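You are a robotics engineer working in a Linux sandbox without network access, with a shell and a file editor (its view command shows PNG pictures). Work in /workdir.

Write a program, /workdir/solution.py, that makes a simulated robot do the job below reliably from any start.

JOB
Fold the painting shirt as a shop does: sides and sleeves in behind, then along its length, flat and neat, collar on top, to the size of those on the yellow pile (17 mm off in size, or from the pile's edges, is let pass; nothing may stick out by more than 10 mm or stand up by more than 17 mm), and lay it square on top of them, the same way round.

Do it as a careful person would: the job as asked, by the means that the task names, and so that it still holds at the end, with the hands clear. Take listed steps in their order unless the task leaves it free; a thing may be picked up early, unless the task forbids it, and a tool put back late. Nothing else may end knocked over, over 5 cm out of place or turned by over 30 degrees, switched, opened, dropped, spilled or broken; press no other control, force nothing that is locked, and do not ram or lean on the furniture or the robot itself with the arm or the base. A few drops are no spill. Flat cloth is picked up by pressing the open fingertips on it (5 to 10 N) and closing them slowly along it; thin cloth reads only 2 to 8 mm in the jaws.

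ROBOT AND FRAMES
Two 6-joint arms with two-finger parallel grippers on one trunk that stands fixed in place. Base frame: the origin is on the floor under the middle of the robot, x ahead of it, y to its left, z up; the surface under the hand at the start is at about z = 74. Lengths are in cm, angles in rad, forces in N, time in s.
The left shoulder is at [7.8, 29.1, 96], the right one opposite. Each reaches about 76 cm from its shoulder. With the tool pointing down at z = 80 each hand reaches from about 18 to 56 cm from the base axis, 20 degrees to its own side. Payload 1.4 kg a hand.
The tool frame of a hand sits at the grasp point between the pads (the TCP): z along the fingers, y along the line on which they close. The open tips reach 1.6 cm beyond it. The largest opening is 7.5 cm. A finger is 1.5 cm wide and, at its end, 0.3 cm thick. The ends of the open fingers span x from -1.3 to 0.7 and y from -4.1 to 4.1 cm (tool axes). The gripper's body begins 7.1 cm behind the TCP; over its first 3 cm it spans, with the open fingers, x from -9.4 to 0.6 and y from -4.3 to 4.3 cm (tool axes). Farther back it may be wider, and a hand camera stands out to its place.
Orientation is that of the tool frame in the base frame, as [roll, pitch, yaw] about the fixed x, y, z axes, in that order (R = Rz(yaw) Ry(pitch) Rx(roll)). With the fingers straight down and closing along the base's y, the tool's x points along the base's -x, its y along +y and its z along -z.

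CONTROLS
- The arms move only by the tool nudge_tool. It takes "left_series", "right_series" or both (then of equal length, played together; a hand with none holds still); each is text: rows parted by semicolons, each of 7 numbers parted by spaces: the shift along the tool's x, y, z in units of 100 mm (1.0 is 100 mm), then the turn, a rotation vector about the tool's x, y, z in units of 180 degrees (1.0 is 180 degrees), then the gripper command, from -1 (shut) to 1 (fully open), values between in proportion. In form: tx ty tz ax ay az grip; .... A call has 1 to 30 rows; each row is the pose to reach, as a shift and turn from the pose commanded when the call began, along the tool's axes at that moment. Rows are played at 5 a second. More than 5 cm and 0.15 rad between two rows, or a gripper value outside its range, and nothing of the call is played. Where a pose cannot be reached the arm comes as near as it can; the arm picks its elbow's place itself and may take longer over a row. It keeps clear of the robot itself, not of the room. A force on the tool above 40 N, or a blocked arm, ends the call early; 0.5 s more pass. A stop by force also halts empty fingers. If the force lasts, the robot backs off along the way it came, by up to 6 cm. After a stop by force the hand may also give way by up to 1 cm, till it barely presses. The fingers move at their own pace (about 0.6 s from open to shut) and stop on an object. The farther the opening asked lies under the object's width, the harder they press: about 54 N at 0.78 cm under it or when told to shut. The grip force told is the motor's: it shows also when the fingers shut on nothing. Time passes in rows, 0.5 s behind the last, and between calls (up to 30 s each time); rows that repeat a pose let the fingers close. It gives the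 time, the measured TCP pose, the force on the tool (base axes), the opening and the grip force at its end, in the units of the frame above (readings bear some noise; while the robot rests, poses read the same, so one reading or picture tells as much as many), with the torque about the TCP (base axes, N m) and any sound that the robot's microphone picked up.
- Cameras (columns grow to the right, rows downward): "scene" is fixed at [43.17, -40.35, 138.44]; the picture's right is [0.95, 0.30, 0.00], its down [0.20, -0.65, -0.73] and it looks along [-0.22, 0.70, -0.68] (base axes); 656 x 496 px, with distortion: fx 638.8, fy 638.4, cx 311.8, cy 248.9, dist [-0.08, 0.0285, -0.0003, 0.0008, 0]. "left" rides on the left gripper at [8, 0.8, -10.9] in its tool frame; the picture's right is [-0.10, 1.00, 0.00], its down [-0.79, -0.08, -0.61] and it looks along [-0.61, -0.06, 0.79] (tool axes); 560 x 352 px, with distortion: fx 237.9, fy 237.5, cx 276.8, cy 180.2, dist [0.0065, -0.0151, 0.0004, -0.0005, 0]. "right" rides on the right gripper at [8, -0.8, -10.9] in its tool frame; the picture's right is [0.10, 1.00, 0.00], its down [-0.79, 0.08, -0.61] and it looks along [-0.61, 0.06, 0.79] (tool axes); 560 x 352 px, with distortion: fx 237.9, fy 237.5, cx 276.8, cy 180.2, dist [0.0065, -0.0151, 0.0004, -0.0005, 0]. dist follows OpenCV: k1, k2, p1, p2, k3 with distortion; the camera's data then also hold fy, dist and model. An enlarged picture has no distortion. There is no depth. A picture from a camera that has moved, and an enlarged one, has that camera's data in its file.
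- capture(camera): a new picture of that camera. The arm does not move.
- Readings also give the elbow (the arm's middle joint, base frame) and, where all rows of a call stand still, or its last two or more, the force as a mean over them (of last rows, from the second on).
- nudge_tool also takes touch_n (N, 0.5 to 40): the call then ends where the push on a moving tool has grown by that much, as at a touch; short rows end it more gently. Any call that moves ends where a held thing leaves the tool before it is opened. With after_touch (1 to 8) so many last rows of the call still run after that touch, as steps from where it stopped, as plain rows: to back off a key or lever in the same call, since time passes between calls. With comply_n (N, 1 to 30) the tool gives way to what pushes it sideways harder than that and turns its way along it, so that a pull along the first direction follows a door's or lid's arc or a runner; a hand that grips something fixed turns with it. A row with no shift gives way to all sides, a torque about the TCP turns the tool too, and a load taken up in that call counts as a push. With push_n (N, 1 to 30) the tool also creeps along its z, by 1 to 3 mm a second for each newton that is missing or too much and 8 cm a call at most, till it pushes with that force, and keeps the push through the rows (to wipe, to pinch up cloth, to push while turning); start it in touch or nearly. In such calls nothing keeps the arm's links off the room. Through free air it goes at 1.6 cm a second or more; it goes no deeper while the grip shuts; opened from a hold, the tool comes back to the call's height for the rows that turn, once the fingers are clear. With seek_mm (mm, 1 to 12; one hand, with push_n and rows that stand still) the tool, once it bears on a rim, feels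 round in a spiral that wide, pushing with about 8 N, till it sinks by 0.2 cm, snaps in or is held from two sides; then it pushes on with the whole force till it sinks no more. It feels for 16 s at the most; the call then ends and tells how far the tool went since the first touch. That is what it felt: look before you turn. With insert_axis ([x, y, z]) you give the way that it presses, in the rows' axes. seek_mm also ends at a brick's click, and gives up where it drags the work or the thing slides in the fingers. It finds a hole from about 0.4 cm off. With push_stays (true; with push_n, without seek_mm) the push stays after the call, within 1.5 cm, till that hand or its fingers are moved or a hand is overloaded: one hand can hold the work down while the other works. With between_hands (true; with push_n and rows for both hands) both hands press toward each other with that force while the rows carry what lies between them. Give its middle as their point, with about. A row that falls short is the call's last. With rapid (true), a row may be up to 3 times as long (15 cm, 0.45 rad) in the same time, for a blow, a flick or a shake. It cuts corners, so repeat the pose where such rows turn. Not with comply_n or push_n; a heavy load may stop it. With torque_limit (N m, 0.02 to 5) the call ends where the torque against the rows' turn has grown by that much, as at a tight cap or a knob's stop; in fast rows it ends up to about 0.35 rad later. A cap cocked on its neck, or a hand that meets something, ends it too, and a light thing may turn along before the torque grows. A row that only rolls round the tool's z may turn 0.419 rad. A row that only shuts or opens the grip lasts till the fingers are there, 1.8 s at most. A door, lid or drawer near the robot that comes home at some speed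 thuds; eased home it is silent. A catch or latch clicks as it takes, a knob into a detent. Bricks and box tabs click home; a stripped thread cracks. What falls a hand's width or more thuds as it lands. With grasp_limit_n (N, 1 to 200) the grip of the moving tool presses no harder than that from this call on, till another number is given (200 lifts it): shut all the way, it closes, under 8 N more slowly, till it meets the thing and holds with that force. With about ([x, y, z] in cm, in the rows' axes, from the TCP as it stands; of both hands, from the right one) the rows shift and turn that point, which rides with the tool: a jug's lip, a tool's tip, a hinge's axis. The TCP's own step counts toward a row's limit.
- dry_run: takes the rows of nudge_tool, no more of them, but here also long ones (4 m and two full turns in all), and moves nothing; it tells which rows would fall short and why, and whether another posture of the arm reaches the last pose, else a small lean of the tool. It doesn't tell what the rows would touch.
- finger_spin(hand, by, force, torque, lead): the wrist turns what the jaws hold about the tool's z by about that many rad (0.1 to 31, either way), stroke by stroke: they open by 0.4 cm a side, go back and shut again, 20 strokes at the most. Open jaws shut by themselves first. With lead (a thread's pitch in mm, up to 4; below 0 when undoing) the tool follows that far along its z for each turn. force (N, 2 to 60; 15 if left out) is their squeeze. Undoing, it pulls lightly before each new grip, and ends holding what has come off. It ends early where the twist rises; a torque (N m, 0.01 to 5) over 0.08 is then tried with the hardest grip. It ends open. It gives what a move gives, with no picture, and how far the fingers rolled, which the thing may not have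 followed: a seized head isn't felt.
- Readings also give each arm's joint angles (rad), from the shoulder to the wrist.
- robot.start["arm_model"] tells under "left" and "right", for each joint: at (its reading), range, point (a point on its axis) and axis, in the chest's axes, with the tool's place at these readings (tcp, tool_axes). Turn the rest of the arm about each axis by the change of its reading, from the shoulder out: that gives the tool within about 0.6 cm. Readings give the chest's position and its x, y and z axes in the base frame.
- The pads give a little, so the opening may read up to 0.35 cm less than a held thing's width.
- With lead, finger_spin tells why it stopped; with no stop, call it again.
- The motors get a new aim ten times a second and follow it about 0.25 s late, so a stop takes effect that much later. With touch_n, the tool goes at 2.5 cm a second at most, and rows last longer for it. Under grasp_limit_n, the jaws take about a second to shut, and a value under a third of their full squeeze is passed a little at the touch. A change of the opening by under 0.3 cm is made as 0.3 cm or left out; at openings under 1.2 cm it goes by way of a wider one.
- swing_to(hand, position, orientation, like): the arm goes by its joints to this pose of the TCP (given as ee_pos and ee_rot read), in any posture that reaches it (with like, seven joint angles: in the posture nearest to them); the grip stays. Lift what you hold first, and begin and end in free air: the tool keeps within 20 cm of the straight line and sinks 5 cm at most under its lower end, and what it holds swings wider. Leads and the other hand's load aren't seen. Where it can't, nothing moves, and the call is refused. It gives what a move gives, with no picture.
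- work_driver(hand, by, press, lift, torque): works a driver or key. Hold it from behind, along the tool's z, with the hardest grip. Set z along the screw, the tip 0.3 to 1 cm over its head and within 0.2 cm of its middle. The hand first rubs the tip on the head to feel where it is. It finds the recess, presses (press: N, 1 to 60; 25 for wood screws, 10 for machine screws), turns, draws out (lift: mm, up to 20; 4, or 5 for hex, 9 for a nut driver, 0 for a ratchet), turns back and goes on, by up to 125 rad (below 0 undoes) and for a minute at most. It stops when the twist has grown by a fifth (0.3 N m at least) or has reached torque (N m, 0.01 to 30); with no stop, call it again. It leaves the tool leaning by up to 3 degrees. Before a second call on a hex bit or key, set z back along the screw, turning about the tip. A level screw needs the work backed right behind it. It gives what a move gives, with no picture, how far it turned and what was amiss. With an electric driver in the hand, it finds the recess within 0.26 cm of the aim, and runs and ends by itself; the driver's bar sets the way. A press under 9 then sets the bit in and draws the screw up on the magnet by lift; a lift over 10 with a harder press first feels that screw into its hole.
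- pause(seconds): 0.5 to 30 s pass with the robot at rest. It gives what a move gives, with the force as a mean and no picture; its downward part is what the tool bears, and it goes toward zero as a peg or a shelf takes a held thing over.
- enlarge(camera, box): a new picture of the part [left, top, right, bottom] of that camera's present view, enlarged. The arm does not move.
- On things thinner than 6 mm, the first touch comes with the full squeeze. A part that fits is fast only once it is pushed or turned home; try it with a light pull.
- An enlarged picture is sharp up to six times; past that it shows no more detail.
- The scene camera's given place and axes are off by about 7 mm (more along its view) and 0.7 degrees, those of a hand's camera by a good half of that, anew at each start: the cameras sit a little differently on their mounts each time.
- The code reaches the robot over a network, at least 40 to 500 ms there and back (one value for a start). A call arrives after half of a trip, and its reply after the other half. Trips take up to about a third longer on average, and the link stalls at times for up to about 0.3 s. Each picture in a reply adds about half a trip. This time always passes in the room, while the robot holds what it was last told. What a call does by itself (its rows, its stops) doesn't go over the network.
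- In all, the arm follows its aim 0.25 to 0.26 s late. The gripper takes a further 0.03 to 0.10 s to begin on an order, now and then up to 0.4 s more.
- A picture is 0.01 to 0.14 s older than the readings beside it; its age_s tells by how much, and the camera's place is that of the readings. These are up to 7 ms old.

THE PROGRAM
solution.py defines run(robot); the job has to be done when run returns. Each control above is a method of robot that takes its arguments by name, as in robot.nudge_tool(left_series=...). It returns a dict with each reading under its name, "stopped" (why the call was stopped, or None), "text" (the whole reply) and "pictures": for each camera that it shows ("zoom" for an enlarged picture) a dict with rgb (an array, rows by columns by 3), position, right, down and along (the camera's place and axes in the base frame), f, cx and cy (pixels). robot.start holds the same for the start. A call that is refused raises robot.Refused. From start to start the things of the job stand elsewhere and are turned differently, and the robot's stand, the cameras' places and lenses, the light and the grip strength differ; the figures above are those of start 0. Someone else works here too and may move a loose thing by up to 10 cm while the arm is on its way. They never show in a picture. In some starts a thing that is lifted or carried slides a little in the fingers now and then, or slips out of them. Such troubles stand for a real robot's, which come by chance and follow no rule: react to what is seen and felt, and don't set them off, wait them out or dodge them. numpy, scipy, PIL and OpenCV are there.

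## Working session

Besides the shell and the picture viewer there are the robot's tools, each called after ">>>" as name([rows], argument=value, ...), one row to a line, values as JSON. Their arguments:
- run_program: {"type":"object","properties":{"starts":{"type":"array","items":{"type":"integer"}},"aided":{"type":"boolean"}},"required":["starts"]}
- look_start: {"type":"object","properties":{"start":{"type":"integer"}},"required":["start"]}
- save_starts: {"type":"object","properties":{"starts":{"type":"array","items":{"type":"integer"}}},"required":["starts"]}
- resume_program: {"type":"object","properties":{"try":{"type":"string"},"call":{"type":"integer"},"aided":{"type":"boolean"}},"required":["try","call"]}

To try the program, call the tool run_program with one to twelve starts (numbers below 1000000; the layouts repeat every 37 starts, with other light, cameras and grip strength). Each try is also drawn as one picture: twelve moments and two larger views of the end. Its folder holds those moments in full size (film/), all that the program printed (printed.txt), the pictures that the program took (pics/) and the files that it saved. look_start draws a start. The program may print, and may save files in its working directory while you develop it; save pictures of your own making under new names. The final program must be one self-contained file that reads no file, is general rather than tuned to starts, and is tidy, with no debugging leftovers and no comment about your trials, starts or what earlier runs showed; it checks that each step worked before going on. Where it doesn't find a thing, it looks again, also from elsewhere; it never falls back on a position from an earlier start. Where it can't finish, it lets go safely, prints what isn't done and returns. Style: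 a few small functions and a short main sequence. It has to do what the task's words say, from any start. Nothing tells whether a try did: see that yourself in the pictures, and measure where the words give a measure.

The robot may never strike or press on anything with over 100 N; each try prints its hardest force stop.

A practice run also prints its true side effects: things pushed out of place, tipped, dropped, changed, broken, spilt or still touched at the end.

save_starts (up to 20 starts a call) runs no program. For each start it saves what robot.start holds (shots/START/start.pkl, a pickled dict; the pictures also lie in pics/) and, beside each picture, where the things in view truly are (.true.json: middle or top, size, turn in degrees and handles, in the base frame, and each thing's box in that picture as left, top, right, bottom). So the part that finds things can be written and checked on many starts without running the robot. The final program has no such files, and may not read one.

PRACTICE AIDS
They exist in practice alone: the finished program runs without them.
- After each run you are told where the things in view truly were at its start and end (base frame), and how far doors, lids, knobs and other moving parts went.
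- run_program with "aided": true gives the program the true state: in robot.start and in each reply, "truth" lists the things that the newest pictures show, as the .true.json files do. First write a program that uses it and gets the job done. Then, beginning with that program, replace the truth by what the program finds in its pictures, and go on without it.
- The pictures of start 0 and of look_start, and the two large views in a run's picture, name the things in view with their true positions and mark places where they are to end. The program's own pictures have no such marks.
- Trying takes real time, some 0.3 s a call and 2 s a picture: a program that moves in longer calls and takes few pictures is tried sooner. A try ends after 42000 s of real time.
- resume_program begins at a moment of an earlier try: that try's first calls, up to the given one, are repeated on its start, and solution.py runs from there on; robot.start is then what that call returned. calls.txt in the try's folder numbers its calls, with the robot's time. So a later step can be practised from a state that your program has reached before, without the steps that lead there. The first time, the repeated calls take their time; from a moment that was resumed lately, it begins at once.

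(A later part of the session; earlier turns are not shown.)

```bash
cd /workdir; cat solution.py
```

```text
"""Fold the painting shirt as a shop does and lay it on the yellow pile.

The shirt stays face up. Each side is lifted by its crease, so that it hangs down and ends behind.
The narrow shirt is then lifted by its middle and laid, doubled, on the pile. If both hands do not
reach the pile, it is slid nearer for this and back afterwards. Lengths are in cm.
"""
import re
from contextlib import contextmanager
from copy import copy
from itertools import product

import cv2
import numpy as np
from scipy import ndimage as ndi
from scipy.cluster.hierarchy import fclusterdata
from scipy.optimize import least_squares
from scipy.spatial.transform import Rotation

TABLE = 74.0
CLOTH = 74.25
UP = np.array([0.0, 0.0, 1.0])
TIP = np.array([0.2, 0.0, 1.6])     # between the fingertips, in tool axes
OPEN = 7.5
EMPTY = 0.1     # shut jaws that read less than this hold nothing
JOINTS = [0, 1, 3, 4, 5, 6]
STIFFNESS = np.array([260, 260, 200, 45, 28, 28]) * 100.0     # N cm per rad
DEGREE = np.radians(1)
# An arm's errors: joint offsets, its mount, its camera's mount, and each joint's share of its lag.
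USUAL_ERRORS = np.r_[np.zeros(10), -0.6 * DEGREE, np.zeros(7), [0.3] * 6]
ERROR_SPREAD = np.r_[DEGREE * np.array([0.5, 0.7, 0.6, 2.5, 1.5, 2]), 0.7, 0.4, 0.4,
                     DEGREE * np.array([0.4, 0.6, 0.1]), [0.3] * 3, [0.3 * DEGREE] * 3, [0.2] * 6]
PARKED = np.array([-0.3, -0.1, 1.9, 1.1, 1.57, 0.0])
# Half outline of the spread shirt: (from the hem, from the centre line).
HALF = np.array([(0, 16.65), (26.4, 16.65), (24.8, 20.7), (33.9, 26.1), (41, 14.5),
                 (44.2, 6.4), (45.2, 5.4), (44, 3.5), (43.5, 0)])
OUTLINE = np.r_[HALF, (HALF[:-1] * [1, -1])[::-1]]
EYES = np.array([32.7, 0.0])
# Outline of a folded shirt of the pile, from its middle, and the heights at which such outlines lie.
HALF_FOLDED = np.array([(-11, 2), (-10.6, 7.6), (-9.8, 8.4), (-3, 8.9), (8.1, 9.05), (9.2, 7.9),
                        (9.8, 6), (11, 4.9), (10, 3), (9.7, 0)])
FOLDED = np.r_[HALF_FOLDED, (HALF_FOLDED[:-1] * [1, -1])[::-1]]
PILE_HALF = np.array([11.4, 9.4])
FOLDED_EYES = np.array([-0.45, 0.25])
# Where the hands' cameras look at the spread shirt from: (back, outward, up, wrist roll).
OUTLOOKS = ((15, 14, 40, -1.4), (6, 8, 36, -1.7), (20, 6, 30, -0.4), (22, -4, 34, 0.7), (14, -18, 30, -0.6),
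            (10, 0, 26, 0.9), (2, 4, 34, 1.7), (18, 14, 44, 1.4), (10, 18, 27, 1.7))
LAYERS = (75.2, 77.3, 79.6)
PILE_SEARCH = np.array([(38, -40, TABLE), (52, -25, TABLE), (40, 35, TABLE)])
# The side creases, from the centre line at the hem and at the shoulder; the cross crease, from the hem.
FIRST_CREASE, SECOND_CREASE, CROSS_CREASE = (8.3, 8.4), (7.5, 8.0), 22.0
# Where the folded shirt is pressed flat, from its middle.
PAT_SPOTS = ((5, 4.8), (5, -4.8), (0, -4.8), (0, 4.8), (-5, 4.8), (-5, -4.8), (-9.7, -4.8), (-9.7, 4.8),
             (-7.5, 5.3), (-2.5, 5.5), (2.5, 5.5), (7, 5.5), (6, 0), (1, 0),
             (7, -5.5), (2.5, -5.5), (-2.5, -5.5), (-7.5, -5.3), (-8, -2.8), (-8, 3.6), (-4, 3.4),
             (-1, -3), (-3, -3.3), (-5, -3.6), (-7, -3.9), (-9, -3.9))
TOLERANCE = 1.7


class Failed(Exception):
    """A step could not be done."""


# ---------------------------------------------------------------- geometry

def turn(vector):
    return cv2.Rodrigues(np.asarray(vector, float))[0]


def turn_vector(matrix):
    return Rotation.from_matrix(matrix).as_rotvec()


def unit(vector):
    return vector / np.linalg.norm(vector, axis=-1, keepdims=True)


def heading(angle):
    return np.array([np.cos(angle), np.sin(angle), 0.0])


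class Frame:
    """A place on the table: u points toward the collar, v to the left of it."""

    def __init__(self, x, y, angle):
        self.origin = np.array([x, y, TABLE])
        self.angle = angle
        self.u, self.v = heading(angle), heading(angle + np.pi / 2)

    def at(self, a, b, height=0.0):
        return self.origin + a * self.u + b * self.v + height * UP

    def local(self, points):
        return (points - self.origin) @ np.array([self.u, self.v]).T

    def moved(self, a, b, angle=0.0):
        return Frame(*self.at(a, b)[:2], self.angle + angle)

    def way_to(self, other):
        return np.r_[self.local(other.origin), other.angle - self.angle]

    def values(self):
        return [*self.origin[:2], self.angle]


def outside(points, polygon):
    """Signed distance of each point from a clockwise polygon; outside is positive."""
    sides = np.roll(polygon, -1, 0) - polygon
    rel = points[:, None] - polygon
    share = np.clip((rel * sides).sum(2) / (sides * sides).sum(1), 0, 1)
    gap = rel - share[..., None] * sides
    length = np.linalg.norm(gap, axis=2)
    i, k = np.arange(len(points)), length.argmin(1)
    return length[i, k] * np.sign(gap[i, k, 1] * sides[k, 0] - gap[i, k, 0] * sides[k, 1])


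def minimise(miss, seed, low, high):
    """Least squares within bounds; miss takes a stack of trial values."""
    def slope(x):
        values = miss(x + 1e-6 * np.eye(len(x) + 1, len(x)))
        return (values[:-1] - values[-1]).T / 1e-6
    return least_squares(lambda x: miss(x[None])[0], np.clip(seed, low + 1e-3, high - 1e-3), slope,
                         (low, high), max_nfev=40, ftol=1e-3, xtol=1e-5).x


# -------------------------------------------------------------------- arms

class Arm:
    """Kinematics of one arm, with the errors of its joints, its mount and its camera's mount."""

    def __init__(self, name, start):
        model = start["arm_model"][name]
        self.name, self.side = name, 1 if name == "left" else -1
        chest = np.array(start["chest position"])
        self.zero = np.array(model["at"])[JOINTS]
        self.low, self.high = np.array(model["range"])[JOINTS].T
        self.points = np.array(model["point"])[JOINTS] + chest
        self.axes = np.array([unit(a) for a in np.array(model["axis"])[JOINTS]])
        self.tool = Rotation.from_matrix(np.array(model["tool_axes"]).T).as_matrix()
        self.tip = np.array(model["tcp"]) + chest + self.tool @ TIP
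        self.errors = USUAL_ERRORS
        self.read(start)
        self.aim, self.opening = self.joints, OPEN
        tip, axes = self.forward(self.joints)
        eye, view = given_pose(start["pictures"][name])
        self.eye, self.view = axes.T @ (eye - tip), axes.T @ view

    def read(self, reply):
        self.joints = np.array(reply[self.name + "_joint angles"])[JOINTS]
        self.force = np.array(reply[self.name + "_ft_force"])
        self.width = reply[self.name + "_grip_width"]

    def chain(self, joints, errors):
        """Fingertips, tool axes and a point on each joint, for one posture or a stack of them."""
        angles = (joints + errors[:6] - self.zero)[..., None, None]
        cross = np.cross(np.eye(3), self.axes[:, None])
        spins = np.eye(3) + np.sin(angles) * cross + (1 - np.cos(angles)) * (cross @ cross)
        rot, points = turn(errors[9:12]), [self.points[0] + errors[6:9] + 0 * angles[..., 0, 0, :]]
        for i, link in enumerate(np.diff(np.r_[self.points, [self.tip]], axis=0)):
            rot = rot @ spins[..., i, :, :]
            points.append(points[-1] + rot @ link)
        return points[-1], rot @ self.tool, np.stack(points, axis=-2)

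    def forward(self, joints):
        """The fingertips and the tool's axes, as the robot reads them."""
        return self.chain(joints, 0 * self.errors)[:2]

    def true(self, joints):
        """The fingertips and the tool's axes, as they truly are."""
        return self.chain(joints, self.errors)[:2]

    def pose(self):
        return self.true(self.joints + self.errors[18:] * (self.aim - self.joints))

    def rows_between(self, first, second):
        (p, a), (q, b) = self.forward(first), self.forward(second)
        return 1 + int(max(np.linalg.norm(q - p) / 4.5, np.linalg.norm(turn_vector(a.T @ b)) / 0.14))

    def camera(self, joints, errors):
        tip, axes = self.chain(joints, errors)[:2]
        return tip + axes @ (self.eye + errors[12:15]), axes @ turn(errors[15:18]) @ self.view

    def solve(self, tip, axes, seed):
        """The joint readings that truly give this pose, as nearly as the arm can."""
        def miss(joints):
            at, rot = self.true(joints)
            return np.c_[at - tip, 6 * (rot - axes).reshape(-1, 9)]
        return minimise(miss, seed, self.low + 0.005, self.high - 0.005)

    def shifted(self, joints, shift):
        tip, axes = self.true(joints)
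        return self.solve(tip + shift, axes, joints)

    def pressing(self, joints, force):
        """The aim that makes the soft joints press straight down with this force."""
        levers = (self.forward(joints + 1e-6 * np.eye(6))[0] - self.forward(joints)[0])[:, 2] / 1e-6
        return np.clip(joints - force * levers / STIFFNESS, self.low + 0.005, self.high - 0.005)

    def solve_view(self, eye, target, roll):
        """Joint readings that put the camera near eye, with target above the fingers."""
        def miss(joints):
            at, view = self.camera(joints, self.errors)
            sight = view @ unit(np.array([0, -0.36, 1.0]))
            return np.c_[at - eye, 100 * (sight - unit(target - at)), 4 * (joints[:, 5] - roll)]
        return minimise(miss, [0.3, 0.3, 1.4, 1.2, 1.5, roll], self.low + 0.06, self.high - 0.06)

    def solve_top_view(self, target, bearing, height):
        """Joint readings that put the camera over target, the fingers pointing along bearing."""
        def miss(joints):
            at, view = self.camera(joints, self.errors)
            sight = view @ unit(np.array([0, -0.28, 1.0]))
            return np.c_[(at - target - height * UP) * [0.5, 0.5, 1], 100 * (sight - unit(target - at)),
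                         40 * view[..., 0] @ heading(bearing), 60 * np.maximum(0.5 - joints[:, 2], 0)]
        away = target - self.points[0]
        seed = [-self.side * np.arctan2(away[1], away[0]), 0.3, 1.2, 0.6, 1.57, 0]
        return minimise(miss, seed, self.low + 0.06, self.high - 0.06)


def hand_axes(yaw, lean=0.0, tilt=0.0):
    """Fingers down, the camera looking along yaw; leant that way, then tilted to its left."""
    return turn(UP * yaw) @ turn([tilt, 0, 0]) @ turn([0, -lean, 0]) @ np.diag([-1.0, 1.0, -1.0])


class Rig:
    """Both arms, moved by the true poses of their fingertips."""

    def __init__(self, robot):
        self.robot = robot
        self.left, self.right = self.arms = [Arm(name, robot.start) for name in ("left", "right")]
        self.pile = self.scene = None
        self.trunk_room = 3.0

    def take(self, reply, moved):
        """Note the readings; gives why the move ended early, if it did."""
        for arm in self.arms:
            arm.read(reply)
        why = reply["stopped"] or ("out of reach" if "out of reach" in reply["text"] else None)
        if why:
            for arm in moved:
                arm.aim = arm.joints
        return why

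    def swing(self, arm, joints):
        tip, axes = arm.forward(joints)
        reply = self.robot.swing_to(
            hand=arm.name, position=(tip - axes @ TIP).tolist(),
            orientation=Rotation.from_matrix(axes).as_euler("xyz").tolist(),
            like=np.insert(joints, 2, 0.0).tolist())
        arm.aim = joints
        if self.take(reply, [arm]):
            raise Failed("the %s arm was stopped on its way" % arm.name)

    def series(self, arm, rows):
        tip0, axes0 = arm.forward(arm.aim)
        text = []
        for *joints, opening in rows:
            tip, axes = arm.forward(joints)
            shift = axes0.T @ (tip - axes @ TIP - tip0) + TIP
            row = [*shift / 10, *turn_vector(axes0.T @ axes) / np.pi, 2 * opening / OPEN - 1]
            text.append(" ".join("%.5f" % value for value in row))
        return "; ".join(text)

    def play(self, rows, false_alarms=4):
        """Play {arm: [(joints, opening), ...]}, adding rows where a step is too long."""
        full = {arm: [np.r_[arm.aim, arm.opening]] for arm in rows}
        for step in zip(*rows.values()):
            count = max(arm.rows_between(full[arm][-1][:6], row[0]) for arm, row in zip(rows, step))
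            for arm, row in zip(rows, step):
                full[arm].extend(np.linspace(full[arm][-1], np.r_[row], count + 1)[1:])
        for first in range(1, len(full[arm]), 30):
            part = {arm: full[arm][first:first + 30] for arm in rows}
            reply = self.robot.nudge_tool(**{arm.name + "_series": self.series(arm, part[arm]) for arm in rows})
            for arm in rows:
                arm.aim, arm.opening = part[arm][-1][:6], part[arm][-1][6]
            why = self.take(reply, rows)
            if why and false_alarms and "left the tool" in why and min(arm.width for arm in rows) > EMPTY:
                done = first + int(re.search(r"row (\d+)|$", why)[1] or len(part[arm])) - 1
                rest = {arm: [(row[:6], row[6]) for row in full[arm][done:]] for arm in rows}
                return self.play(rest, false_alarms - 1)
            if why:
                raise Failed("a move ended early: " + why)


# ------------------------------------------------------------------ vision

def given_pose(picture):
    axes = np.array([picture["right"], picture["down"], picture["along"]]).T
    return np.array(picture["position"], float), Rotation.from_matrix(axes).as_matrix()


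def rays(picture, pixels):
    if not len(pixels):
        return np.zeros((0, 3))
    lens = np.array([[picture["f"], 0, picture["cx"]],
                     [0, picture.get("fy", picture["f"]), picture["cy"]], [0, 0, 1]])
    flat = cv2.undistortPoints(np.asarray(pixels, float).reshape(-1, 1, 2), lens,
                               np.array(picture.get("dist", np.zeros(5)), float))[:, 0]
    return np.c_[flat, np.ones(len(flat))]


def on_plane(sights, camera, height):
    eye, view = camera
    world = sights @ view.T
    return eye + world * ((height - eye[2]) / np.minimum(world[:, 2], -1e-3))[:, None]


def balanced(picture):
    """The picture without its colour cast: red is judged on the cloth, blue on the table."""
    red, green, blue = cv2.split(cv2.blur(picture["rgb"], (3, 3))[::3, ::3] + 1.0)
    on_cloth = (red / green)[(red > 1.7 * blue) & (green > 1.4 * blue) & (red > 100)] / 1.27
    on_table = (blue / green)[(red < 0.9 * green) & (green > 60)] / 1.035
    cast = [np.median(np.r_[ratios, np.ones(50)]) for ratios in (on_cloth, [], on_table)]
    return np.minimum(picture["rgb"] / np.float32(cast), 255)


def channels(picture):
    return cv2.split(cv2.GaussianBlur(balanced(picture), (0, 0), 0.8))


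def colours(picture):
    """Masks of the yellow cloth and of the table, and how yellow each pixel is."""
    red, green, blue = channels(picture)
    warmth = (red - blue) / (red + blue + 10)
    cloth = ndi.binary_dilation((warmth > 0.2) & (green > 1.3 * blue), iterations=2) & (warmth > 0.1)
    table = (red < 0.85 * green) & (red < 0.85 * blue) & (green > 35)
    return ndi.binary_opening(cloth, iterations=2), table, red - blue

< truncated lines 327-838 >
...eturn HALF
            return np.r_[[(0, fold[0]), (44.2 - 0.395 * (fold[1] - 6.4), fold[1])], HALF[5:]]
        return np.r_[half(self.folds.get(1)), (half(self.folds.get(-1))[:-1] * [1, -1])[::-1]]


def fit_shirt(views, points, guess):
    """The shirt, folded like guess, that best meets these edge points, and how far it misses."""
    def shirt(x):
        return Shirt(Frame(*x[:3]), dict(zip(guess.folds, x[3:].reshape(-1, 2))))

    def edge_miss(x):
        return outside(shirt(x).place.local(points), shirt(x).outline())

    def eye_miss(x):
        return np.tile(Frame(*x).local(eyes.mean(0)) - EYES, 100)

    x = np.r_[guess.place.values(), np.ravel(list(guess.folds.values()))]
    points = points[edge_miss(x) < 6]
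    eyes = eye_points(views, CLOTH + 0.4 * len(guess.folds), guess.place.at(*EYES))
    if eyes is None or len(points) < 100:
        return guess, np.inf
    x = robust_fit([(np.arange(len(x)), edge_miss), (np.arange(3), eye_miss)], x,
                   np.r_[5, 5, 0.2, [2] * (len(x) - 3)], (4, 3, 2, 1, 1, 0.5, 0.5))
    return shirt(x), np.minimum(abs(edge_miss(x)), 3).mean()


def measure_shirt(rig, expected):
    """Look at the shirt from above; if it is not where it was expected, look again where it is."""
    for _ in range(3):
        views = look_down(rig, rig.arms, expected.place.at(22, 0), (expected.place.angle + np.pi / 2,))
        points = edge_points(views, CLOTH + 0.2 * len(expected.folds))
        points = points[outside(rig.pile.local(edge_points(views, LAYERS[0])), FOLDED) > 4]
        shirt, miss = fit_shirt(views, points, expected)
        if miss < 0.9:
            return shirt
        expected = Shirt(rough_place(points, expected.outline()), expected.folds)
    raise Failed("the shirt does not lie flat")


# ----------------------------------------------------------------- folding

def crease_line(place, side, crease):
    """The line that lies so far from the shirt's middle at its hem and at its shoulder."""
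    return place.moved(21.3, side * np.mean(crease), side * (crease[1] - crease[0]) / 42)


def side_holds(rig):
    return [grips for a in (16.5, -16.5) for grips in either_way({rig.left: (a, 0), rig.right: (-a, 0)})]


def first_side(rig, shirt):
    """The side away from the pile, unless the other one is much easier to reach, now or afterwards."""
    def effort(side):
        crease = crease_line(shirt.place, side, FIRST_CREASE)
        miss = holds(rig, line(crease.origin, crease.angle), side_holds(rig))[0][2]
        aside = abs(work_place(shirt.place, side).at(21.5, 0)[1] - 8)
        return miss + 0.2 * aside + 1.5 * (side * rig.pile.origin[1] > 0)
    return min((1, -1), key=effort)


def work_place(place, side):
    """Where the first fold lays the shirt down, so that both hands reach it well afterwards."""
    middle, angle = place.at(21.5, 0), np.clip(place.angle, 0.17, 0.26)
    x = max(middle[0] - 4, min(middle[0], 43))
    goal = Frame(x, 9 - 2 * side + 0.8 * (x - 43), angle).moved(-21.5, 0)
    drag = min(side * (goal.at(a, 0) - place.at(a, 0))[1] for a in (0, 43))
    return Frame(goal.origin[0], goal.origin[1] + side * max(0, -drag), angle)


@contextmanager
def or_lay_back(rig, path):
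    """If something fails while the cloth hangs from the hands, lower it back along this path."""
    try:
        yield
    except Failed:
        away = [sum(np.linalg.norm(postures[arm] - arm.joints) for arm in postures) for postures in path]
        follow(rig, path[max(np.argmin(away), 1):0:-1])
        raise


def carry(rig, path):
    with or_lay_back(rig, path):
        follow(rig, path[1:])
        check_hold(rig)


def tuck_side(rig, start, end, side, drag):
    """Lift the shirt by a crease, so that the side hangs down, and lay it over that side."""
    stages = ((start, 2, 5, 0), (start, 11, 16, 0), (end, 16, 18, 0), (end, 15.5, 14.5, 0), (end, 4, 3.3, 0.14),
              (end, -drag, 1.2, 0.2), (end, -drag - 2, 4, 0.2), (end, -drag - 2, 10, 0.1))
    keys = [line(start.origin, start.angle)]
    keys += [line(place.at(0, -side * inward, height), place.angle, -side * tilt, taut=1)
             for place, inward, height, tilt in stages]
    counts = [2, 4, 2 + int(np.linalg.norm((keys[3] - keys[2])[:3]) / 4), 1, 6, 3, 2, 2]
    path = plan(rig, between(keys, counts), side_holds(rig))
    pinch(rig, path, opening=4, force=8, thickness=0.24)
    carry(rig, path[:-4])
    release(rig, path[-5:], 2.5)


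def fold_side(rig, shirt, side, crease):
    """Fold one side in behind; gives the shirt as it is seen to lie afterwards."""
    for _ in range(3):
        goal, drag = (shirt.place, 2.4) if shirt.folds else (work_place(shirt.place, side), 3.7)
        start, end = (crease_line(place, side, crease) for place in (shirt.place, goal))
        if attempt(rig, tuck_side, start, end, side, drag):
            return measure_shirt(rig, Shirt(goal.moved(0, side * 4.5), {**shirt.folds, side: np.array(crease)}))
        shirt = measure_shirt(rig, shirt)
        find_pile(rig, shirt)
    raise Failed("a side could not be folded in")


def cross_grips(rig, shirt):
    """How the hands hold the narrow shirt: the closer together, the less its shoulders spread."""
    shoulders = sum(fold[1] for fold in shirt.folds.values())
    half = np.clip(3.85 - 0.3 * (shoulders - 15.6), 3.4, 4.1) - 0.25 * cramped(rig.pile)
    return {rig.left: (-half, 0.82, 0), rig.right: (half, -0.52, 0)}


def across(place, a, height, *hold):
    return line(place.at(a, 0, height), place.angle - np.pi / 2, *hold)


def hanging(shirt):
    """The hold that keeps the hanging sides from swinging out: the hands lean away from each other."""
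    first = next(iter(shirt.folds))
    return 0.5, (0.2 + 0.04 * first, -0.03)


def cramped(pile):
    """From 0 to 1: how little room the hands have between the pile and the trunk."""
    return np.clip((35.5 - pile.origin[0]) / 6, 0, 1)


def laying_keys(pile, shirt):
    """From high over the pile's collar down to its near edge, and away."""
    low = np.array([-2.7, 9.7, 0.4]) + cramped(pile) * np.array([0, 1, -0.2])
    end = np.array([-8.7, 6.2, 0.4]) + cramped(pile) * np.array([1.1, 2.5, -0.4])
    return ([across(pile, *key, *hanging(shirt)) for key in ((10, 27.5, 0.55), (9.4, 25, 0.55), low)] +
            [across(pile, *key, 0.9, (-0.1, 0.1)) for key in (end, end + [-0.7, 3, -0.1], (-7, 14.2, end[2]))])


def lift_doubled(rig, shirt):
    """Lift the narrow shirt by its middle, until it hangs double, and bring it over the pile."""
    left, right = shirt.folds[1], shirt.folds[-1]
    crease = shirt.place.moved(CROSS_CREASE, (left - right).mean() / 2, np.diff(left - right)[0] / 86)
    keys = [across(crease, 0, 0), across(crease, 0.8, 4, 0, 0.5), across(crease, 6, 22, 0.44, *hanging(shirt)),
            across(crease, 6, 27.5, 0.55, *hanging(shirt)), laying_keys(rig.pile, shirt)[0]]
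    path = plan(rig, between(keys, [2, 5, 2, 10]), [cross_grips(rig, shirt)])
    pinch(rig, path, opening=7.3, force=10, thickness=0.45)
    carry(rig, path)
    return path


def owl_on_pile(rig, height, within):
    """Where on the pile the right hand's camera sees the owl's eyes, if it does."""
    view = View(rig, rig.right)
    eyes = eye_points([view], height, rig.pile.origin, within)
    return None if eyes is None else rig.pile.local(eyes)


def pile_was_moved(rig):
    """With the shirt hanging over it: whether the pile has left its place, which is then corrected."""
    eyes = owl_on_pile(rig, LAYERS[1] + 0.5, 14)
    if eyes is None or np.linalg.norm(eyes.mean(0) - FOLDED_EYES) < 3:
        return False
    rig.pile = rig.pile.moved(*eyes.mean(0) - FOLDED_EYES)
    return True


def lies_well(rig):
    """Whether the owl on the shirt, which is still held, lies spread out in the middle of the pile."""
    eyes = owl_on_pile(rig, LAYERS[2] + 0.6, 8)
    return eyes is not None and eyes[:, 1].std() > 1.2 and all(abs(eyes.mean(0) + [0, 0.3]) < [2.8, 1.7])


def laying_path(rig, shirt):
    """The way down onto the pile and the way off it."""
    skew = 0.015 + 0.01 * next(iter(shirt.folds))     # the shoulder that was folded first spreads more
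    offset = np.array([0.7, 0.15]) + cramped(rig.pile) * np.array([-0.7, 0.35])
    rows = between(laying_keys(rig.pile.moved(*offset, -skew), shirt), [3, 6, 3, 2, 2])
    path = plan(rig, rows, [cross_grips(rig, shirt)])
    return path[:-4], path[-5:]


def drape(rig, shirt):
    """Fold the shirt along its length and lay it on the pile; if it comes to lie badly, lay it anew."""
    down, away = laying_path(rig, shirt)
    lifted = lift_doubled(rig, shirt)
    for last in (False, False, True):
        if pile_was_moved(rig):
            with or_lay_back(rig, lifted):
                down, away = laying_path(rig, shirt)
        follow(rig, down)
        if last or lies_well(rig):
            break
        follow(rig, down[-2::-1])
    release(rig, away, 3)


def fold_onto_pile(rig, shirt):
    for _ in range(3):
        for _ in range(2):
            slide_pile(rig, shirt, within_reach(rig, shirt))
        if attempt(rig, drape, shirt):
            return
        shirt = measure_shirt(rig, shirt)
        find_pile(rig, shirt)
    raise Failed("the shirt could not be laid on the pile")


def pat(rig):
    """Press the folded shirt flat with the open fingertips, spot by spot."""
    arm = nearer_arm(rig, rig.pile.origin)
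    spots = [line(rig.pile.at(a, b, 5), rig.pile.angle) for a, b in PAT_SPOTS]
    path = plan(rig, spots, either_way({arm: (0, 0)}), level=True)
    approach(rig, {arm: arm.true(path[0][arm])}, path[0], 5)
    rows = []
    for touch in path:
        above, near, down = shifted(touch, 5.5 * UP), shifted(touch, 1.5 * UP), {arm: arm.pressing(touch[arm], 5)}
        rows += [above, above, near, touch, down, down, near, above, above]
    follow(rig, rows + [shifted(path[-1], 11 * UP)], 5)


def pile_outline(rig, views):
    """The edge points that hang together with the pile; the floor beyond the table looks yellow too."""
    points = rig.pile.local(edge_points(views, LAYERS[2]))
    points = points[(abs(points) < PILE_HALF + 4).all(1)]
    on_pile = outside(points, FOLDED) < 1
    if on_pile.sum() < 50:
        raise Failed("the pile's edges do not show")
    groups = fclusterdata(points, 1, "distance")
    return points[np.isin(groups, groups[on_pile])]


def inspect(rig):
    """Look whether the shirt lies face up on the pile and keeps to its edges."""
    views = look_down(rig, [nearer_arm(rig, rig.pile.origin)], rig.pile.at(0, 0, 5), (0.7, -0.7))
    if eye_points(views, LAYERS[2] + 0.6, rig.pile.origin, 4) is None:
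        raise Failed("the shirt does not lie face up in the middle of the pile")
    low, high = np.percentile(pile_outline(rig, views), (0.5, 99.5), axis=0)
    print("The pile with the shirt on it measures %.1f by %.1f cm." % tuple(high - low))
    if np.max([-low - PILE_HALF, high - PILE_HALF, high - low - 2 * PILE_HALF]) > TOLERANCE:
        raise Failed("the shirt reaches too far over the pile's edges")


# ---------------------------------------------------------------- the pile

def within_reach(rig, shirt):
    """Among the places to which the pile can be slid sideways, a near one that both hands reach well."""
    def effort(place):
        trial, keys = copy(rig), laying_keys(place, shirt)
        trial.pile = place
        high, low = (first_postures(trial, cross_grips(rig, shirt), keys[i])[1] for i in (0, 3))
        way = np.linalg.norm(place.origin - rig.pile.origin)
        return 2 * high + low + 0.4 * cramped(place) + 0.03 * way + 0.4 * (way > 0)

    inward = -np.sign(rig.pile.origin[1])
    arcs = [(inward * way, way * curve * DEGREE) for way in np.arange(4, abs(rig.pile.origin[1]) - 20, 3)
            for curve in np.linspace(-2.2, 2.2, 9)]
    places = [rig.pile.moved(-way * np.sin(swing / 2), way * np.cos(swing / 2), swing) for way, swing in arcs]
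    places = [place for place in places if abs(place.origin[1]) < 36 and abs(place.angle - 0.15) < 0.3]
    return min([rig.pile] + places, key=effort)


def push_pile(rig, goal):
    """Push the pile's lowest shirt to goal with the open fingers, along an arc."""
    now, arm = rig.pile, nearer_arm(rig, rig.pile.origin)
    way = goal.origin - now.origin
    length = np.linalg.norm(way)
    swing = np.clip(goal.angle - now.angle, -2.7 * DEGREE * length, 2.7 * DEGREE * length)
    face = min(range(4), key=lambda face: way @ heading(now.angle + swing / 2 + face * np.pi / 2))
    edge = PILE_HALF[face % 2] + 0.4

    def row(share, gap, height):
        middle = now.origin + share * way + share * (1 - share) * swing / 2 * np.cross(way, UP)
        place = Frame(*middle[:2], now.angle + share * swing + face * np.pi / 2)
        return line(place.at(edge + gap, 0, height), place.angle)

    rows = [row(0, 3.5, 9), row(0, 3.5, 5), row(0, 3.5, 1.6), row(0, 2, 1.3), row(0, 1, 1.3),
            *[row(share, 0, 0.9) for share in np.linspace(0, 1, 2 + int(length / 1.2))],
            row(1, 0, 0.9), row(1, 3, 1), row(1, 4, 6), row(1, 4, 14)]
    rig.pile = None
    try:
        path = plan(rig, rows, [{arm: (0, -0.25, 0)}], level=True)
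        approach(rig, {arm: arm.true(path[0][arm])}, path[0], OPEN)
        follow(rig, path[:2], OPEN)
        if disturbed(rig):
            raise Failed("something was moved")
        sag = 0
        for first in range(2, len(path), 3):
            on_table = arm.force[2] > 6
            sag = max(sag + (0.5 if on_table else -0.2), arm.true(arm.aim)[0][2] - arm.pose()[0][2])
            follow(rig, [shifted(postures, sag * UP) for postures in path[first:first + 3]], OPEN)
    finally:
        rig.pile = goal


def slide_pile(rig, shirt, goal):
    """Unless the pile is near goal, push it there and look where it has got to."""
    if np.linalg.norm(goal.origin - rig.pile.origin) > 2.9:
        attempt(rig, push_pile, goal)
        find_pile(rig, shirt)


def put_pile_back(rig, shirt, home):
    for _ in range(3):
        slide_pile(rig, shirt, home)
    if np.linalg.norm(home.origin - rig.pile.origin) > 4.5:
        raise Failed("the pile is not back in its place")


# ----------------------------------------------------------------- the job

@contextmanager
def safely(rig, job):
    try:
        yield
    except (Failed, rig.robot.Refused) as error:
        print("Not done: %s; %s." % (job, error))
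        withdraw(rig)


def run(robot):
    rig, home = Rig(robot), None
    with safely(rig, "folding the shirt onto the pile"):
        shirt = Shirt(find_shirt(rig), {})
        find_pile(rig, shirt)
        side = first_side(rig, shirt)
        shirt = fold_side(rig, shirt, side, FIRST_CREASE)
        shirt = fold_side(rig, shirt, -side, SECOND_CREASE)
        find_pile(rig, shirt)
        home = rig.pile
        fold_onto_pile(rig, shirt)
        shirt = None
        attempt(rig, pat)
        inspect(rig)
    if home:
        with safely(rig, "putting the pile back"):
            put_pile_back(rig, shirt, home)
```

```bash
cd /workdir; for s in 050_start1145 051_start1151 051_start1153 051_start1156 051_start1152; do echo $s; ls runs/$s; ls runs/$s/pics | tail -8; ls runs/$s/film | tail -4; cat runs/$s/printed.txt | tail -5; done
```

```text
050_start1145
calls.txt
film
film.png
pics
printed.txt
solution.py
181_scene.json
181_scene.png
189_right.json
189_right.png
191_right.json
191_right.png
193_scene.json
193_scene.png
08_166s.png
09_209s.png
10_263s.png
11_284s.png
The pile with the shirt on it measures 22.5 by 19.7 cm.
051_start1151
calls.txt
film
film.png
pics
printed.txt
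solution.py
173_scene.json
173_scene.png
181_right.json
181_right.png
183_right.json
183_right.png
185_scene.json
185_scene.png
08_163s.png
09_199s.png
10_249s.png
11_264s.png
The pile with the shirt on it measures 22.8 by 19.3 cm.
051_start1153
calls.txt
film
film.png
pics
printed.txt
solution.py
178_scene.json
178_scene.png
187_right.json
187_right.png
189_right.json
189_right.png
191_scene.json
191_scene.png
08_167s.png
09_215s.png
10_255s.png
11_274s.png
The pile with the shirt on it measures 23.3 by 19.2 cm.
051_start1156
calls.txt
film
film.png
pics
printed.txt
solution.py
191_scene.json
191_scene.png
199_right.json
199_right.png
201_right.json
201_right.png
203_scene.json
203_scene.png
08_172s.png
09_201s.png
10_254s.png
11_278s.png
The pile with the shirt on it measures 23.0 by 19.8 cm.
051_start1152
calls.txt
film
film.png
pics
printed.txt
solution.py
182_scene.json
182_scene.png
193_right.json
193_right.png
196_right.json
196_right.png
198_scene.json
198_scene.png
08_168s.png
09_224s.png
10_268s.png
11_288s.png
The pile with the shirt on it measures 22.0 by 18.5 cm.
```

>>> run_program(starts=[1158,1159,1160,1161,1162,1163,1164,1165,1166,1167,1168,1169])

```text
start 1158: the program ran to its end; ended at 260 s after 166 calls; force stops 0; side effects: none; picture: runs/052_start1158/film.png
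truly, at the start (base frame, cm): painting shirt middle [46.8, 12.1, 74.2], its own corners (two of the hem, then the upper outer ends) [[21.6, 25.5, 74.2], [26.1, -7.5, 74.2], [61.6, -11.4, 74.3], [54.8, 38.6, 74.3]], the middle of its top edge [66.9, 14.8, 74.2], 100% lying open; folded painting shirt middle [49.5, -32.7, 77.1], turned -78.0 degrees; folded painting shirt middle [50.6, -31.5, 75.0], turned -81.0 degrees
truly, at the end (base frame, cm): painting shirt middle [47.9, -32.5, 79.2], its own corners (two of the hem, then the upper outer ends) [[57.1, -28.0, 78.6], [56.4, -32.1, 78.6], [53.0, -27.5, 79.7], [52.6, -33.6, 79.5]], the middle of its top edge [59.0, -32.2, 78.3], 28% lying open; folded painting shirt middle [48.3, -32.5, 77.1], turned -81.0 degrees; folded painting shirt middle [49.4, -31.5, 75.0], turned -81.0 degrees
The pile with the shirt on it measures 22.9 by 20.4 cm.

start 1159: the program ran to its end; ended at 297 s after 170 calls; force stops 0; side effects: none; picture: runs/052_start1159/film.png
truly, at the start (base frame, cm): painting shirt middle [42.5, 4.7, 74.2], its own corners (two of the hem, then the upper outer ends) [[19.5, 21.5, 74.2], [19.3, -11.8, 74.2], [53.8, -20.6, 74.3], [54.1, 29.9, 74.3]], the middle of its top edge [62.8, 4.6, 74.2], 100% lying open; folded painting shirt middle [42.5, -41.3, 77.1], turned -108.0 degrees; folded painting shirt middle [43.4, -41.1, 75.0], turned -110.0 degrees
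truly, at the end (base frame, cm): painting shirt middle [43.0, -40.9, 79.3], its own corners (two of the hem, then the upper outer ends) [[52.2, -42.7, 78.3], [50.4, -47.7, 78.5], [47.8, -35.4, 79.8], [47.7, -48.0, 79.7]], the middle of its top edge [54.1, -43.8, 78.3], 26% lying open; folded painting shirt middle [44.0, -41.4, 77.1], turned -108.0 degrees; folded painting shirt middle [44.8, -41.6, 75.0], turned -109.0 degrees
The pile with the shirt on it measures 22.5 by 18.6 cm.

start 1160: the program ran to its end; ended at 292 s after 161 calls; force stops 0; side effects: none; picture: runs/052_start1160/film.png
truly, at the start (base frame, cm): painting shirt middle [49.1, 2.1, 74.2], its own corners (two of the hem, then the upper outer ends) [[24.5, 16.5, 74.2], [27.6, -16.7, 74.2], [62.9, -22.0, 74.3], [58.2, 28.3, 74.3]], the middle of its top edge [69.3, 4.0, 74.2], 100% lying open; folded painting shirt middle [37.8, -43.6, 77.1], turned -78.0 degrees; folded painting shirt middle [38.8, -42.4, 75.0], turned -80.0 degrees
truly, at the end (base frame, cm): painting shirt middle [36.7, -43.4, 79.3], its own corners (two of the hem, then the upper outer ends) [[45.1, -38.1, 78.9], [46.9, -43.3, 78.7], [38.6, -39.3, 79.4], [40.9, -49.6, 79.4]], the middle of its top edge [47.8, -41.8, 78.3], 25% lying open; folded painting shirt middle [37.8, -43.2, 77.1], turned -81.0 degrees; folded painting shirt middle [38.9, -42.2, 75.0], turned -81.0 degrees
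The pile with the shirt on it measures 22.4 by 17.8 cm.

start 1161: the program ran to its end; ended at 275 s after 171 calls; force stops 0; side effects: none; picture: runs/052_start1161/film.png
truly, at the start (base frame, cm): painting shirt middle [47.1, 0.0, 74.2], its own corners (two of the hem, then the upper outer ends) [[21.2, 11.9, 74.2], [27.6, -20.8, 74.2], [63.2, -22.5, 74.3], [53.5, 27.0, 74.3]], the middle of its top edge [67.0, 3.9, 74.2], 100% lying open; folded painting shirt middle [45.3, -45.6, 77.1], turned -114.0 degrees; folded painting shirt middle [46.2, -45.2, 75.0], turned -117.0 degrees
truly, at the end (base frame, cm): painting shirt middle [45.4, -45.1, 79.3], its own corners (two of the hem, then the upper outer ends) [[55.6, -45.9, 78.6], [52.4, -48.3, 78.7], [51.2, -40.5, 80.0], [48.3, -50.7, 79.3]], the middle of its top edge [56.0, -50.3, 78.3], 27% lying open; folded painting shirt middle [47.0, -46.0, 77.1], turned -115.0 degrees; folded painting shirt middle [47.8, -45.7, 75.0], turned -116.0 degrees
The pile with the shirt on it measures 22.6 by 19.4 cm.

start 1162: the program ran to its end; ended at 277 s after 176 calls; force stops 0; side effects: none; picture: runs/052_start1162/film.png
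truly, at the start (base frame, cm): painting shirt middle [46.0, -1.4, 74.2], its own corners (two of the hem, then the upper outer ends) [[21.8, 13.6, 74.2], [24.1, -19.6, 74.2], [59.2, -25.7, 74.3], [55.7, 24.6, 74.3]], the middle of its top edge [66.2, 0.1, 74.2], 100% lying open; folded painting shirt middle [46.9, -48.3, 77.1], turned -115.0 degrees; folded painting shirt middle [47.8, -47.8, 75.0], turned -118.0 degrees
truly, at the end (base frame, cm): painting shirt middle [46.4, -48.0, 79.4], its own corners (two of the hem, then the upper outer ends) [[57.1, -49.8, 78.6], [53.2, -55.2, 78.8], [50.1, -47.9, 79.8], [51.0, -45.2, 80.2]], the middle of its top edge [55.5, -53.6, 78.3], 26% lying open; folded painting shirt middle [46.9, -47.8, 77.1], turned -117.0 degrees; folded painting shirt middle [47.7, -47.5, 75.0], turned -117.0 degrees
The pile with the shirt on it measures 23.1 by 19.5 cm.

start 1163: the program ran to its end; ended at 292 s after 137 calls; force stops 0; side effects: none; picture: runs/052_start1163/film.png
truly, at the start (base frame, cm): painting shirt middle [46.9, 1.8, 74.2], its own corners (two of the hem, then the upper outer ends) [[22.3, 16.2, 74.2], [25.4, -16.9, 74.2], [60.7, -22.3, 74.3], [56.0, 28.0, 74.3]], the middle of its top edge [67.1, 3.7, 74.2], 100% lying open; folded painting shirt middle [31.0, -31.7, 77.1], turned -89.0 degrees; folded painting shirt middle [32.0, -31.4, 75.0], turned -92.0 degrees
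truly, at the end (base frame, cm): painting shirt middle [29.5, -31.9, 79.3], its own corners (two of the hem, then the upper outer ends) [[38.4, -30.8, 78.6], [36.7, -32.8, 78.6], [36.8, -28.5, 79.8], [33.2, -32.8, 79.4]], the middle of its top edge [40.9, -33.3, 78.3], 29% lying open; folded painting shirt middle [31.0, -31.7, 77.1], turned -89.0 degrees; folded painting shirt middle [32.0, -31.4, 75.0], turned -92.0 degrees
The pile with the shirt on it measures 23.0 by 20.4 cm.

start 1164: the program ran to its end; ended at 329 s after 167 calls; force stops 0; side effects: none; picture: runs/052_start1164/film.png
truly, at the start (base frame, cm): painting shirt middle [46.2, 0.1, 74.2], its own corners (two of the hem, then the upper outer ends) [[19.0, 8.8, 74.2], [29.3, -22.9, 74.2], [64.8, -20.4, 74.3], [49.3, 27.6, 74.3]], the middle of its top edge [65.5, 6.3, 74.2], 100% lying open; folded painting shirt middle [34.7, -46.4, 77.1], turned -107.0 degrees; folded painting shirt middle [35.7, -46.3, 75.0], turned -109.0 degrees
truly, at the end (base frame, cm): painting shirt middle [34.7, -46.1, 79.4], its own corners (two of the hem, then the upper outer ends) [[42.1, -48.3, 78.7], [42.7, -52.1, 78.7], [40.0, -41.2, 79.8], [37.4, -48.6, 79.1]], the middle of its top edge [45.0, -49.0, 78.5], 26% lying open; folded painting shirt middle [35.3, -46.3, 77.1], turned -110.0 degrees; folded painting shirt middle [36.2, -46.4, 75.0], turned -110.0 degrees
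The pile with the shirt on it measures 22.2 by 17.8 cm.

start 1165: the program ran to its end; ended at 258 s after 163 calls; force stops 0; side effects: none; picture: runs/052_start1165/film.png
truly, at the start (base frame, cm): painting shirt middle [52.3, 10.9, 74.2], its own corners (two of the hem, then the upper outer ends) [[27.7, 25.3, 74.2], [30.8, -7.8, 74.2], [66.0, -13.2, 74.3], [61.4, 37.0, 74.3]], the middle of its top edge [72.5, 12.7, 74.2], 100% lying open; folded painting shirt middle [45.1, -35.5, 77.1], turned -97.0 degrees; folded painting shirt middle [46.1, -35.8, 75.0], turned -99.0 degrees
truly, at the end (base frame, cm): painting shirt middle [45.4, -34.8, 79.4], its own corners (two of the hem, then the upper outer ends) [[55.3, -32.9, 78.3], [53.3, -36.3, 78.9], [48.8, -29.6, 80.0], [48.4, -39.3, 79.1]], the middle of its top edge [56.6, -36.0, 78.3], 26% lying open; folded painting shirt middle [46.3, -34.6, 77.1], turned -94.0 degrees; folded painting shirt middle [47.1, -34.9, 75.0], turned -95.0 degrees
The pile with the shirt on it measures 22.6 by 18.0 cm.

start 1166: the program ran to its end; ended at 342 s after 184 calls; force stops 0; side effects: none; picture: runs/052_start1166/film.png
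truly, at the start (base frame, cm): painting shirt middle [50.9, 6.9, 74.2], its own corners (two of the hem, then the upper outer ends) [[25.8, 20.3, 74.2], [30.2, -12.7, 74.2], [65.6, -16.6, 74.3], [58.9, 33.4, 74.3]], the middle of its top edge [71.0, 9.6, 74.2], 100% lying open; folded painting shirt middle [40.7, -43.8, 77.1], turned -68.0 degrees; folded painting shirt middle [41.5, -43.0, 75.0], turned -71.0 degrees
truly, at the end (base frame, cm): painting shirt middle [38.7, -44.7, 79.4], its own corners (two of the hem, then the upper outer ends) [[45.3, -38.3, 78.5], [48.8, -46.0, 78.6], [40.2, -40.4, 80.0], [43.3, -44.6, 78.8]], the middle of its top edge [49.5, -40.9, 78.3], 26% lying open; folded painting shirt middle [39.1, -44.4, 77.1], turned -72.0 degrees; folded painting shirt middle [40.1, -43.7, 75.0], turned -72.0 degrees
The pile with the shirt on it measures 22.9 by 18.7 cm.

start 1167: the program ran to its end; ended at 312 s after 155 calls; force stops 0; side effects: none; picture: runs/052_start1167/film.png
truly, at the start (base frame, cm): painting shirt middle [42.2, 13.9, 74.2], its own corners (two of the hem, then the upper outer ends) [[20.3, 32.2, 74.2], [17.9, -1.0, 74.2], [51.8, -12.1, 74.3], [55.5, 38.2, 74.3]], the middle of its top edge [62.4, 12.4, 74.2], 100% lying open; folded painting shirt middle [36.1, -37.0, 77.1], turned -87.0 degrees; folded painting shirt middle [37.2, -36.4, 75.0], turned -90.0 degrees
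truly, at the end (base frame, cm): painting shirt middle [35.6, -36.4, 79.4], its own corners (two of the hem, then the upper outer ends) [[42.7, -33.7, 78.8], [45.4, -39.4, 78.5], [40.7, -36.3, 78.9], [39.8, -41.0, 79.4]], the middle of its top edge [46.9, -34.7, 78.3], 25% lying open; folded painting shirt middle [35.9, -36.6, 77.1], turned -89.0 degrees; folded painting shirt middle [37.0, -36.3, 75.0], turned -90.0 degrees
The pile with the shirt on it measures 23.3 by 18.1 cm.

start 1168: the program ran to its end; ended at 324 s after 165 calls; force stops 0; side effects: none; picture: runs/052_start1168/film.png
truly, at the start (base frame, cm): painting shirt middle [50.7, 8.5, 74.2], its own corners (two of the hem, then the upper outer ends) [[23.8, 18.1, 74.2], [33.0, -13.9, 74.2], [68.7, -12.6, 74.3], [54.6, 35.8, 74.2]], the middle of its top edge [70.2, 14.1, 74.2], 100% lying open; folded painting shirt middle [41.0, -35.5, 77.1], turned -60.0 degrees; folded painting shirt middle [41.6, -35.0, 75.0], turned -62.0 degrees
truly, at the end (base frame, cm): painting shirt middle [40.2, -35.6, 79.3], its own corners (two of the hem, then the upper outer ends) [[47.1, -27.3, 78.5], [49.3, -33.9, 78.8], [41.6, -29.2, 79.6], [46.0, -39.1, 79.2]], the middle of its top edge [50.5, -30.3, 78.3], 26% lying open; folded painting shirt middle [40.7, -35.4, 77.1], turned -63.0 degrees; folded painting shirt middle [41.4, -35.1, 75.0], turned -63.0 degrees
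The pile with the shirt on it measures 22.4 by 18.6 cm.

start 1169: the program ran to its end; ended at 266 s after 173 calls; force stops 0; side effects: none; picture: runs/052_start1169/film.png
truly, at the start (base frame, cm): painting shirt middle [45.9, 0.9, 74.2], its own corners (two of the hem, then the upper outer ends) [[20.2, 13.3, 74.2], [26.0, -19.5, 74.2], [61.6, -22.0, 74.3], [52.9, 27.8, 74.3]], the middle of its top edge [65.9, 4.4, 74.2], 100% lying open; folded painting shirt middle [32.9, -40.6, 77.1], turned -112.0 degrees; folded painting shirt middle [33.8, -40.2, 75.0], turned -115.0 degrees
truly, at the end (base frame, cm): painting shirt middle [33.1, -40.5, 79.3], its own corners (two of the hem, then the upper outer ends) [[41.7, -41.3, 78.6], [40.1, -46.9, 78.6], [40.5, -38.1, 80.2], [35.6, -44.7, 79.5]], the middle of its top edge [43.0, -45.6, 78.3], 28% lying open; folded painting shirt middle [33.5, -40.5, 77.1], turned -115.0 degrees; folded painting shirt middle [34.4, -40.2, 75.0], turned -115.0 degrees
The pile with the shirt on it measures 22.3 by 19.9 cm.
```

```bash
cd /workdir; OMP_NUM_THREADS=1 python un.py 052; cat all.sh; cat sz.py | head -60; cat fin.py | head -60
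```

```text
export OMP_NUM_THREADS=1
python fin.py $1 E 6 9; python crop.py $1 B 12 -1 0 3.93; python crop.py $1 A 12 -1 0 3.93; python - <<'P'
import cv2,numpy as np
I=[cv2.imread('/workdir/pics/%s.png'%t) for t in 'ABC']; w=max(i.shape[1] for i in I)
cv2.imwrite('/workdir/pics/ALL.png',np.vstack([np.pad(i,((0,0),(0,w-i.shape[1]),(0,0))) for i in I]))
P
python cor.py $1 E; bash tops.sh $1 | cut -d' ' -f1,3-
for d in runs/$1_*; do echo -n "${d##*start} "; grep -h -E "^inspect|^owl|^Drawing|^Not" $d/log.txt | cut -c1-110| tr '\n' ' '; echo; done; date
import sys,glob,pickle,numpy as np,subprocess
import dsol as s
class W:
    def __init__(v,c,p): v.c=c; v.edges=s.edge_sights(p); v.eyes=s.eye_sights(p)
    def camera(v): return v.c
for l in subprocess.run(['python','reg.py']+sys.argv[1:],capture_output=True,text=True).stdout.strip().split('\n'):
    n=l.split()[0]; d='/workdir/runs/'+n.replace('_','_start'); F=s.Frame(*pickle.load(open(d+'/state_N.pkl','rb'))['pile']); o=n
    for t in 'LCE':
        V=[W(*x) for x in pickle.load(open(d+'/views_%s.pkl'%t,'rb'))]
        p=F.local(s.edge_points(V,s.LAYERS[2])); p=p[(abs(p)<s.PILE_HALF+4).all(1)]
        lo,hi=np.percentile(p,(.5,99.5),axis=0); o+='  %s %.1f x %.1f'%(t,*(hi-lo)[::-1])
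    print(o,' ',l[l.index(' W '):])
"fin.py RUN TAG [cols] [k]: rectified views of the shirt on the pile, with its sizes"
import sys,glob,pickle,cv2,numpy as np,re
import dsol as s
from scipy import ndimage as ndi
def rect(cam,p,F,z,k,h):
    eye,view=cam; a,b=np.meshgrid(-np.arange(-h,h,1/k),-np.arange(-h+1,h-1,1/k),indexing='ij')
    X=F.origin+a[...,None]*F.u+b[...,None]*F.v; X[...,2]=z
    Y=(X-eye)@view; n=Y[...,:2]/np.maximum(Y[...,2:],1e-3); r=np.minimum((n*n).sum(-1),3); d=p['dist']; n=n*(1+d[0]*r+d[1]*r*r)[...,None]
    return cv2.remap(p['rgb'][...,::-1].copy(),np.float32(n[...,0]*p['f']+p['cx']),np.float32(n[...,1]*p['fy']+p['cy']),cv2.INTER_CUBIC)
if __name__=='__main__':
    A=sys.argv; ims=[]; cols=int(A[3]) if len(A)>3 else 6; k=float(A[4]) if len(A)>4 else 9; h=15
    for f in sorted(glob.glob(f'/workdir/runs/{A[1]}_*/views_{A[2]}.pkl')):
        V=pickle.load(open(f,'rb')); d=f.rsplit('/',1)[0]; F=s.Frame(*pickle.load(open(d+'/state_N.pkl','rb'))['pile'])
        R=[rect(c,p,F,79.3,k,h) for c,p in V]; im=R[0].copy(); hole=ndi.binary_dilation(im.sum(2)==0,iterations=4); im[hole]=R[-1][hole]
        cv2.rectangle(im,(int((h-1-9.45)*k),int((h-11.45)*k)),(int((h-1+9.45)*k),int((h+11.45)*k)),(0,0,255)); cv2.rectangle(im,(int((h-1-11.15)*k),int((h-13.15)*k)),(int((h-1+11.15)*k),int((h+13.15)*k)),(255,255,255))
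        m=s.colours(dict(rgb=im[...,::-1]))[0]; m=ndi.binary_fill_holes(m); l=ndi.label(m)[0]; m=ndi.binary_erosion(l==l[int(h*k),int(h*k)])
        T=[t for t in V[0][1]['truth'] if t['name']=='painting shirt']; top=T[0]['top_z']-78.2 if T else 0
        cv2.putText(im,'%s W%.1f L%.1f H%.1f'%(d.split('start')[-1],m.any(0).sum()/k,m.any(1).sum()/k,top),(2,12),0,.45,(0,0,0),1); ims.append(im)
    ims+=[ims[0]*0]*(-len(ims)%cols)
    cv2.imwrite('/workdir/pics/C.png',np.vstack([np.hstack(ims[i:i+cols]) for i in range(0,len(ims),cols)]))
```

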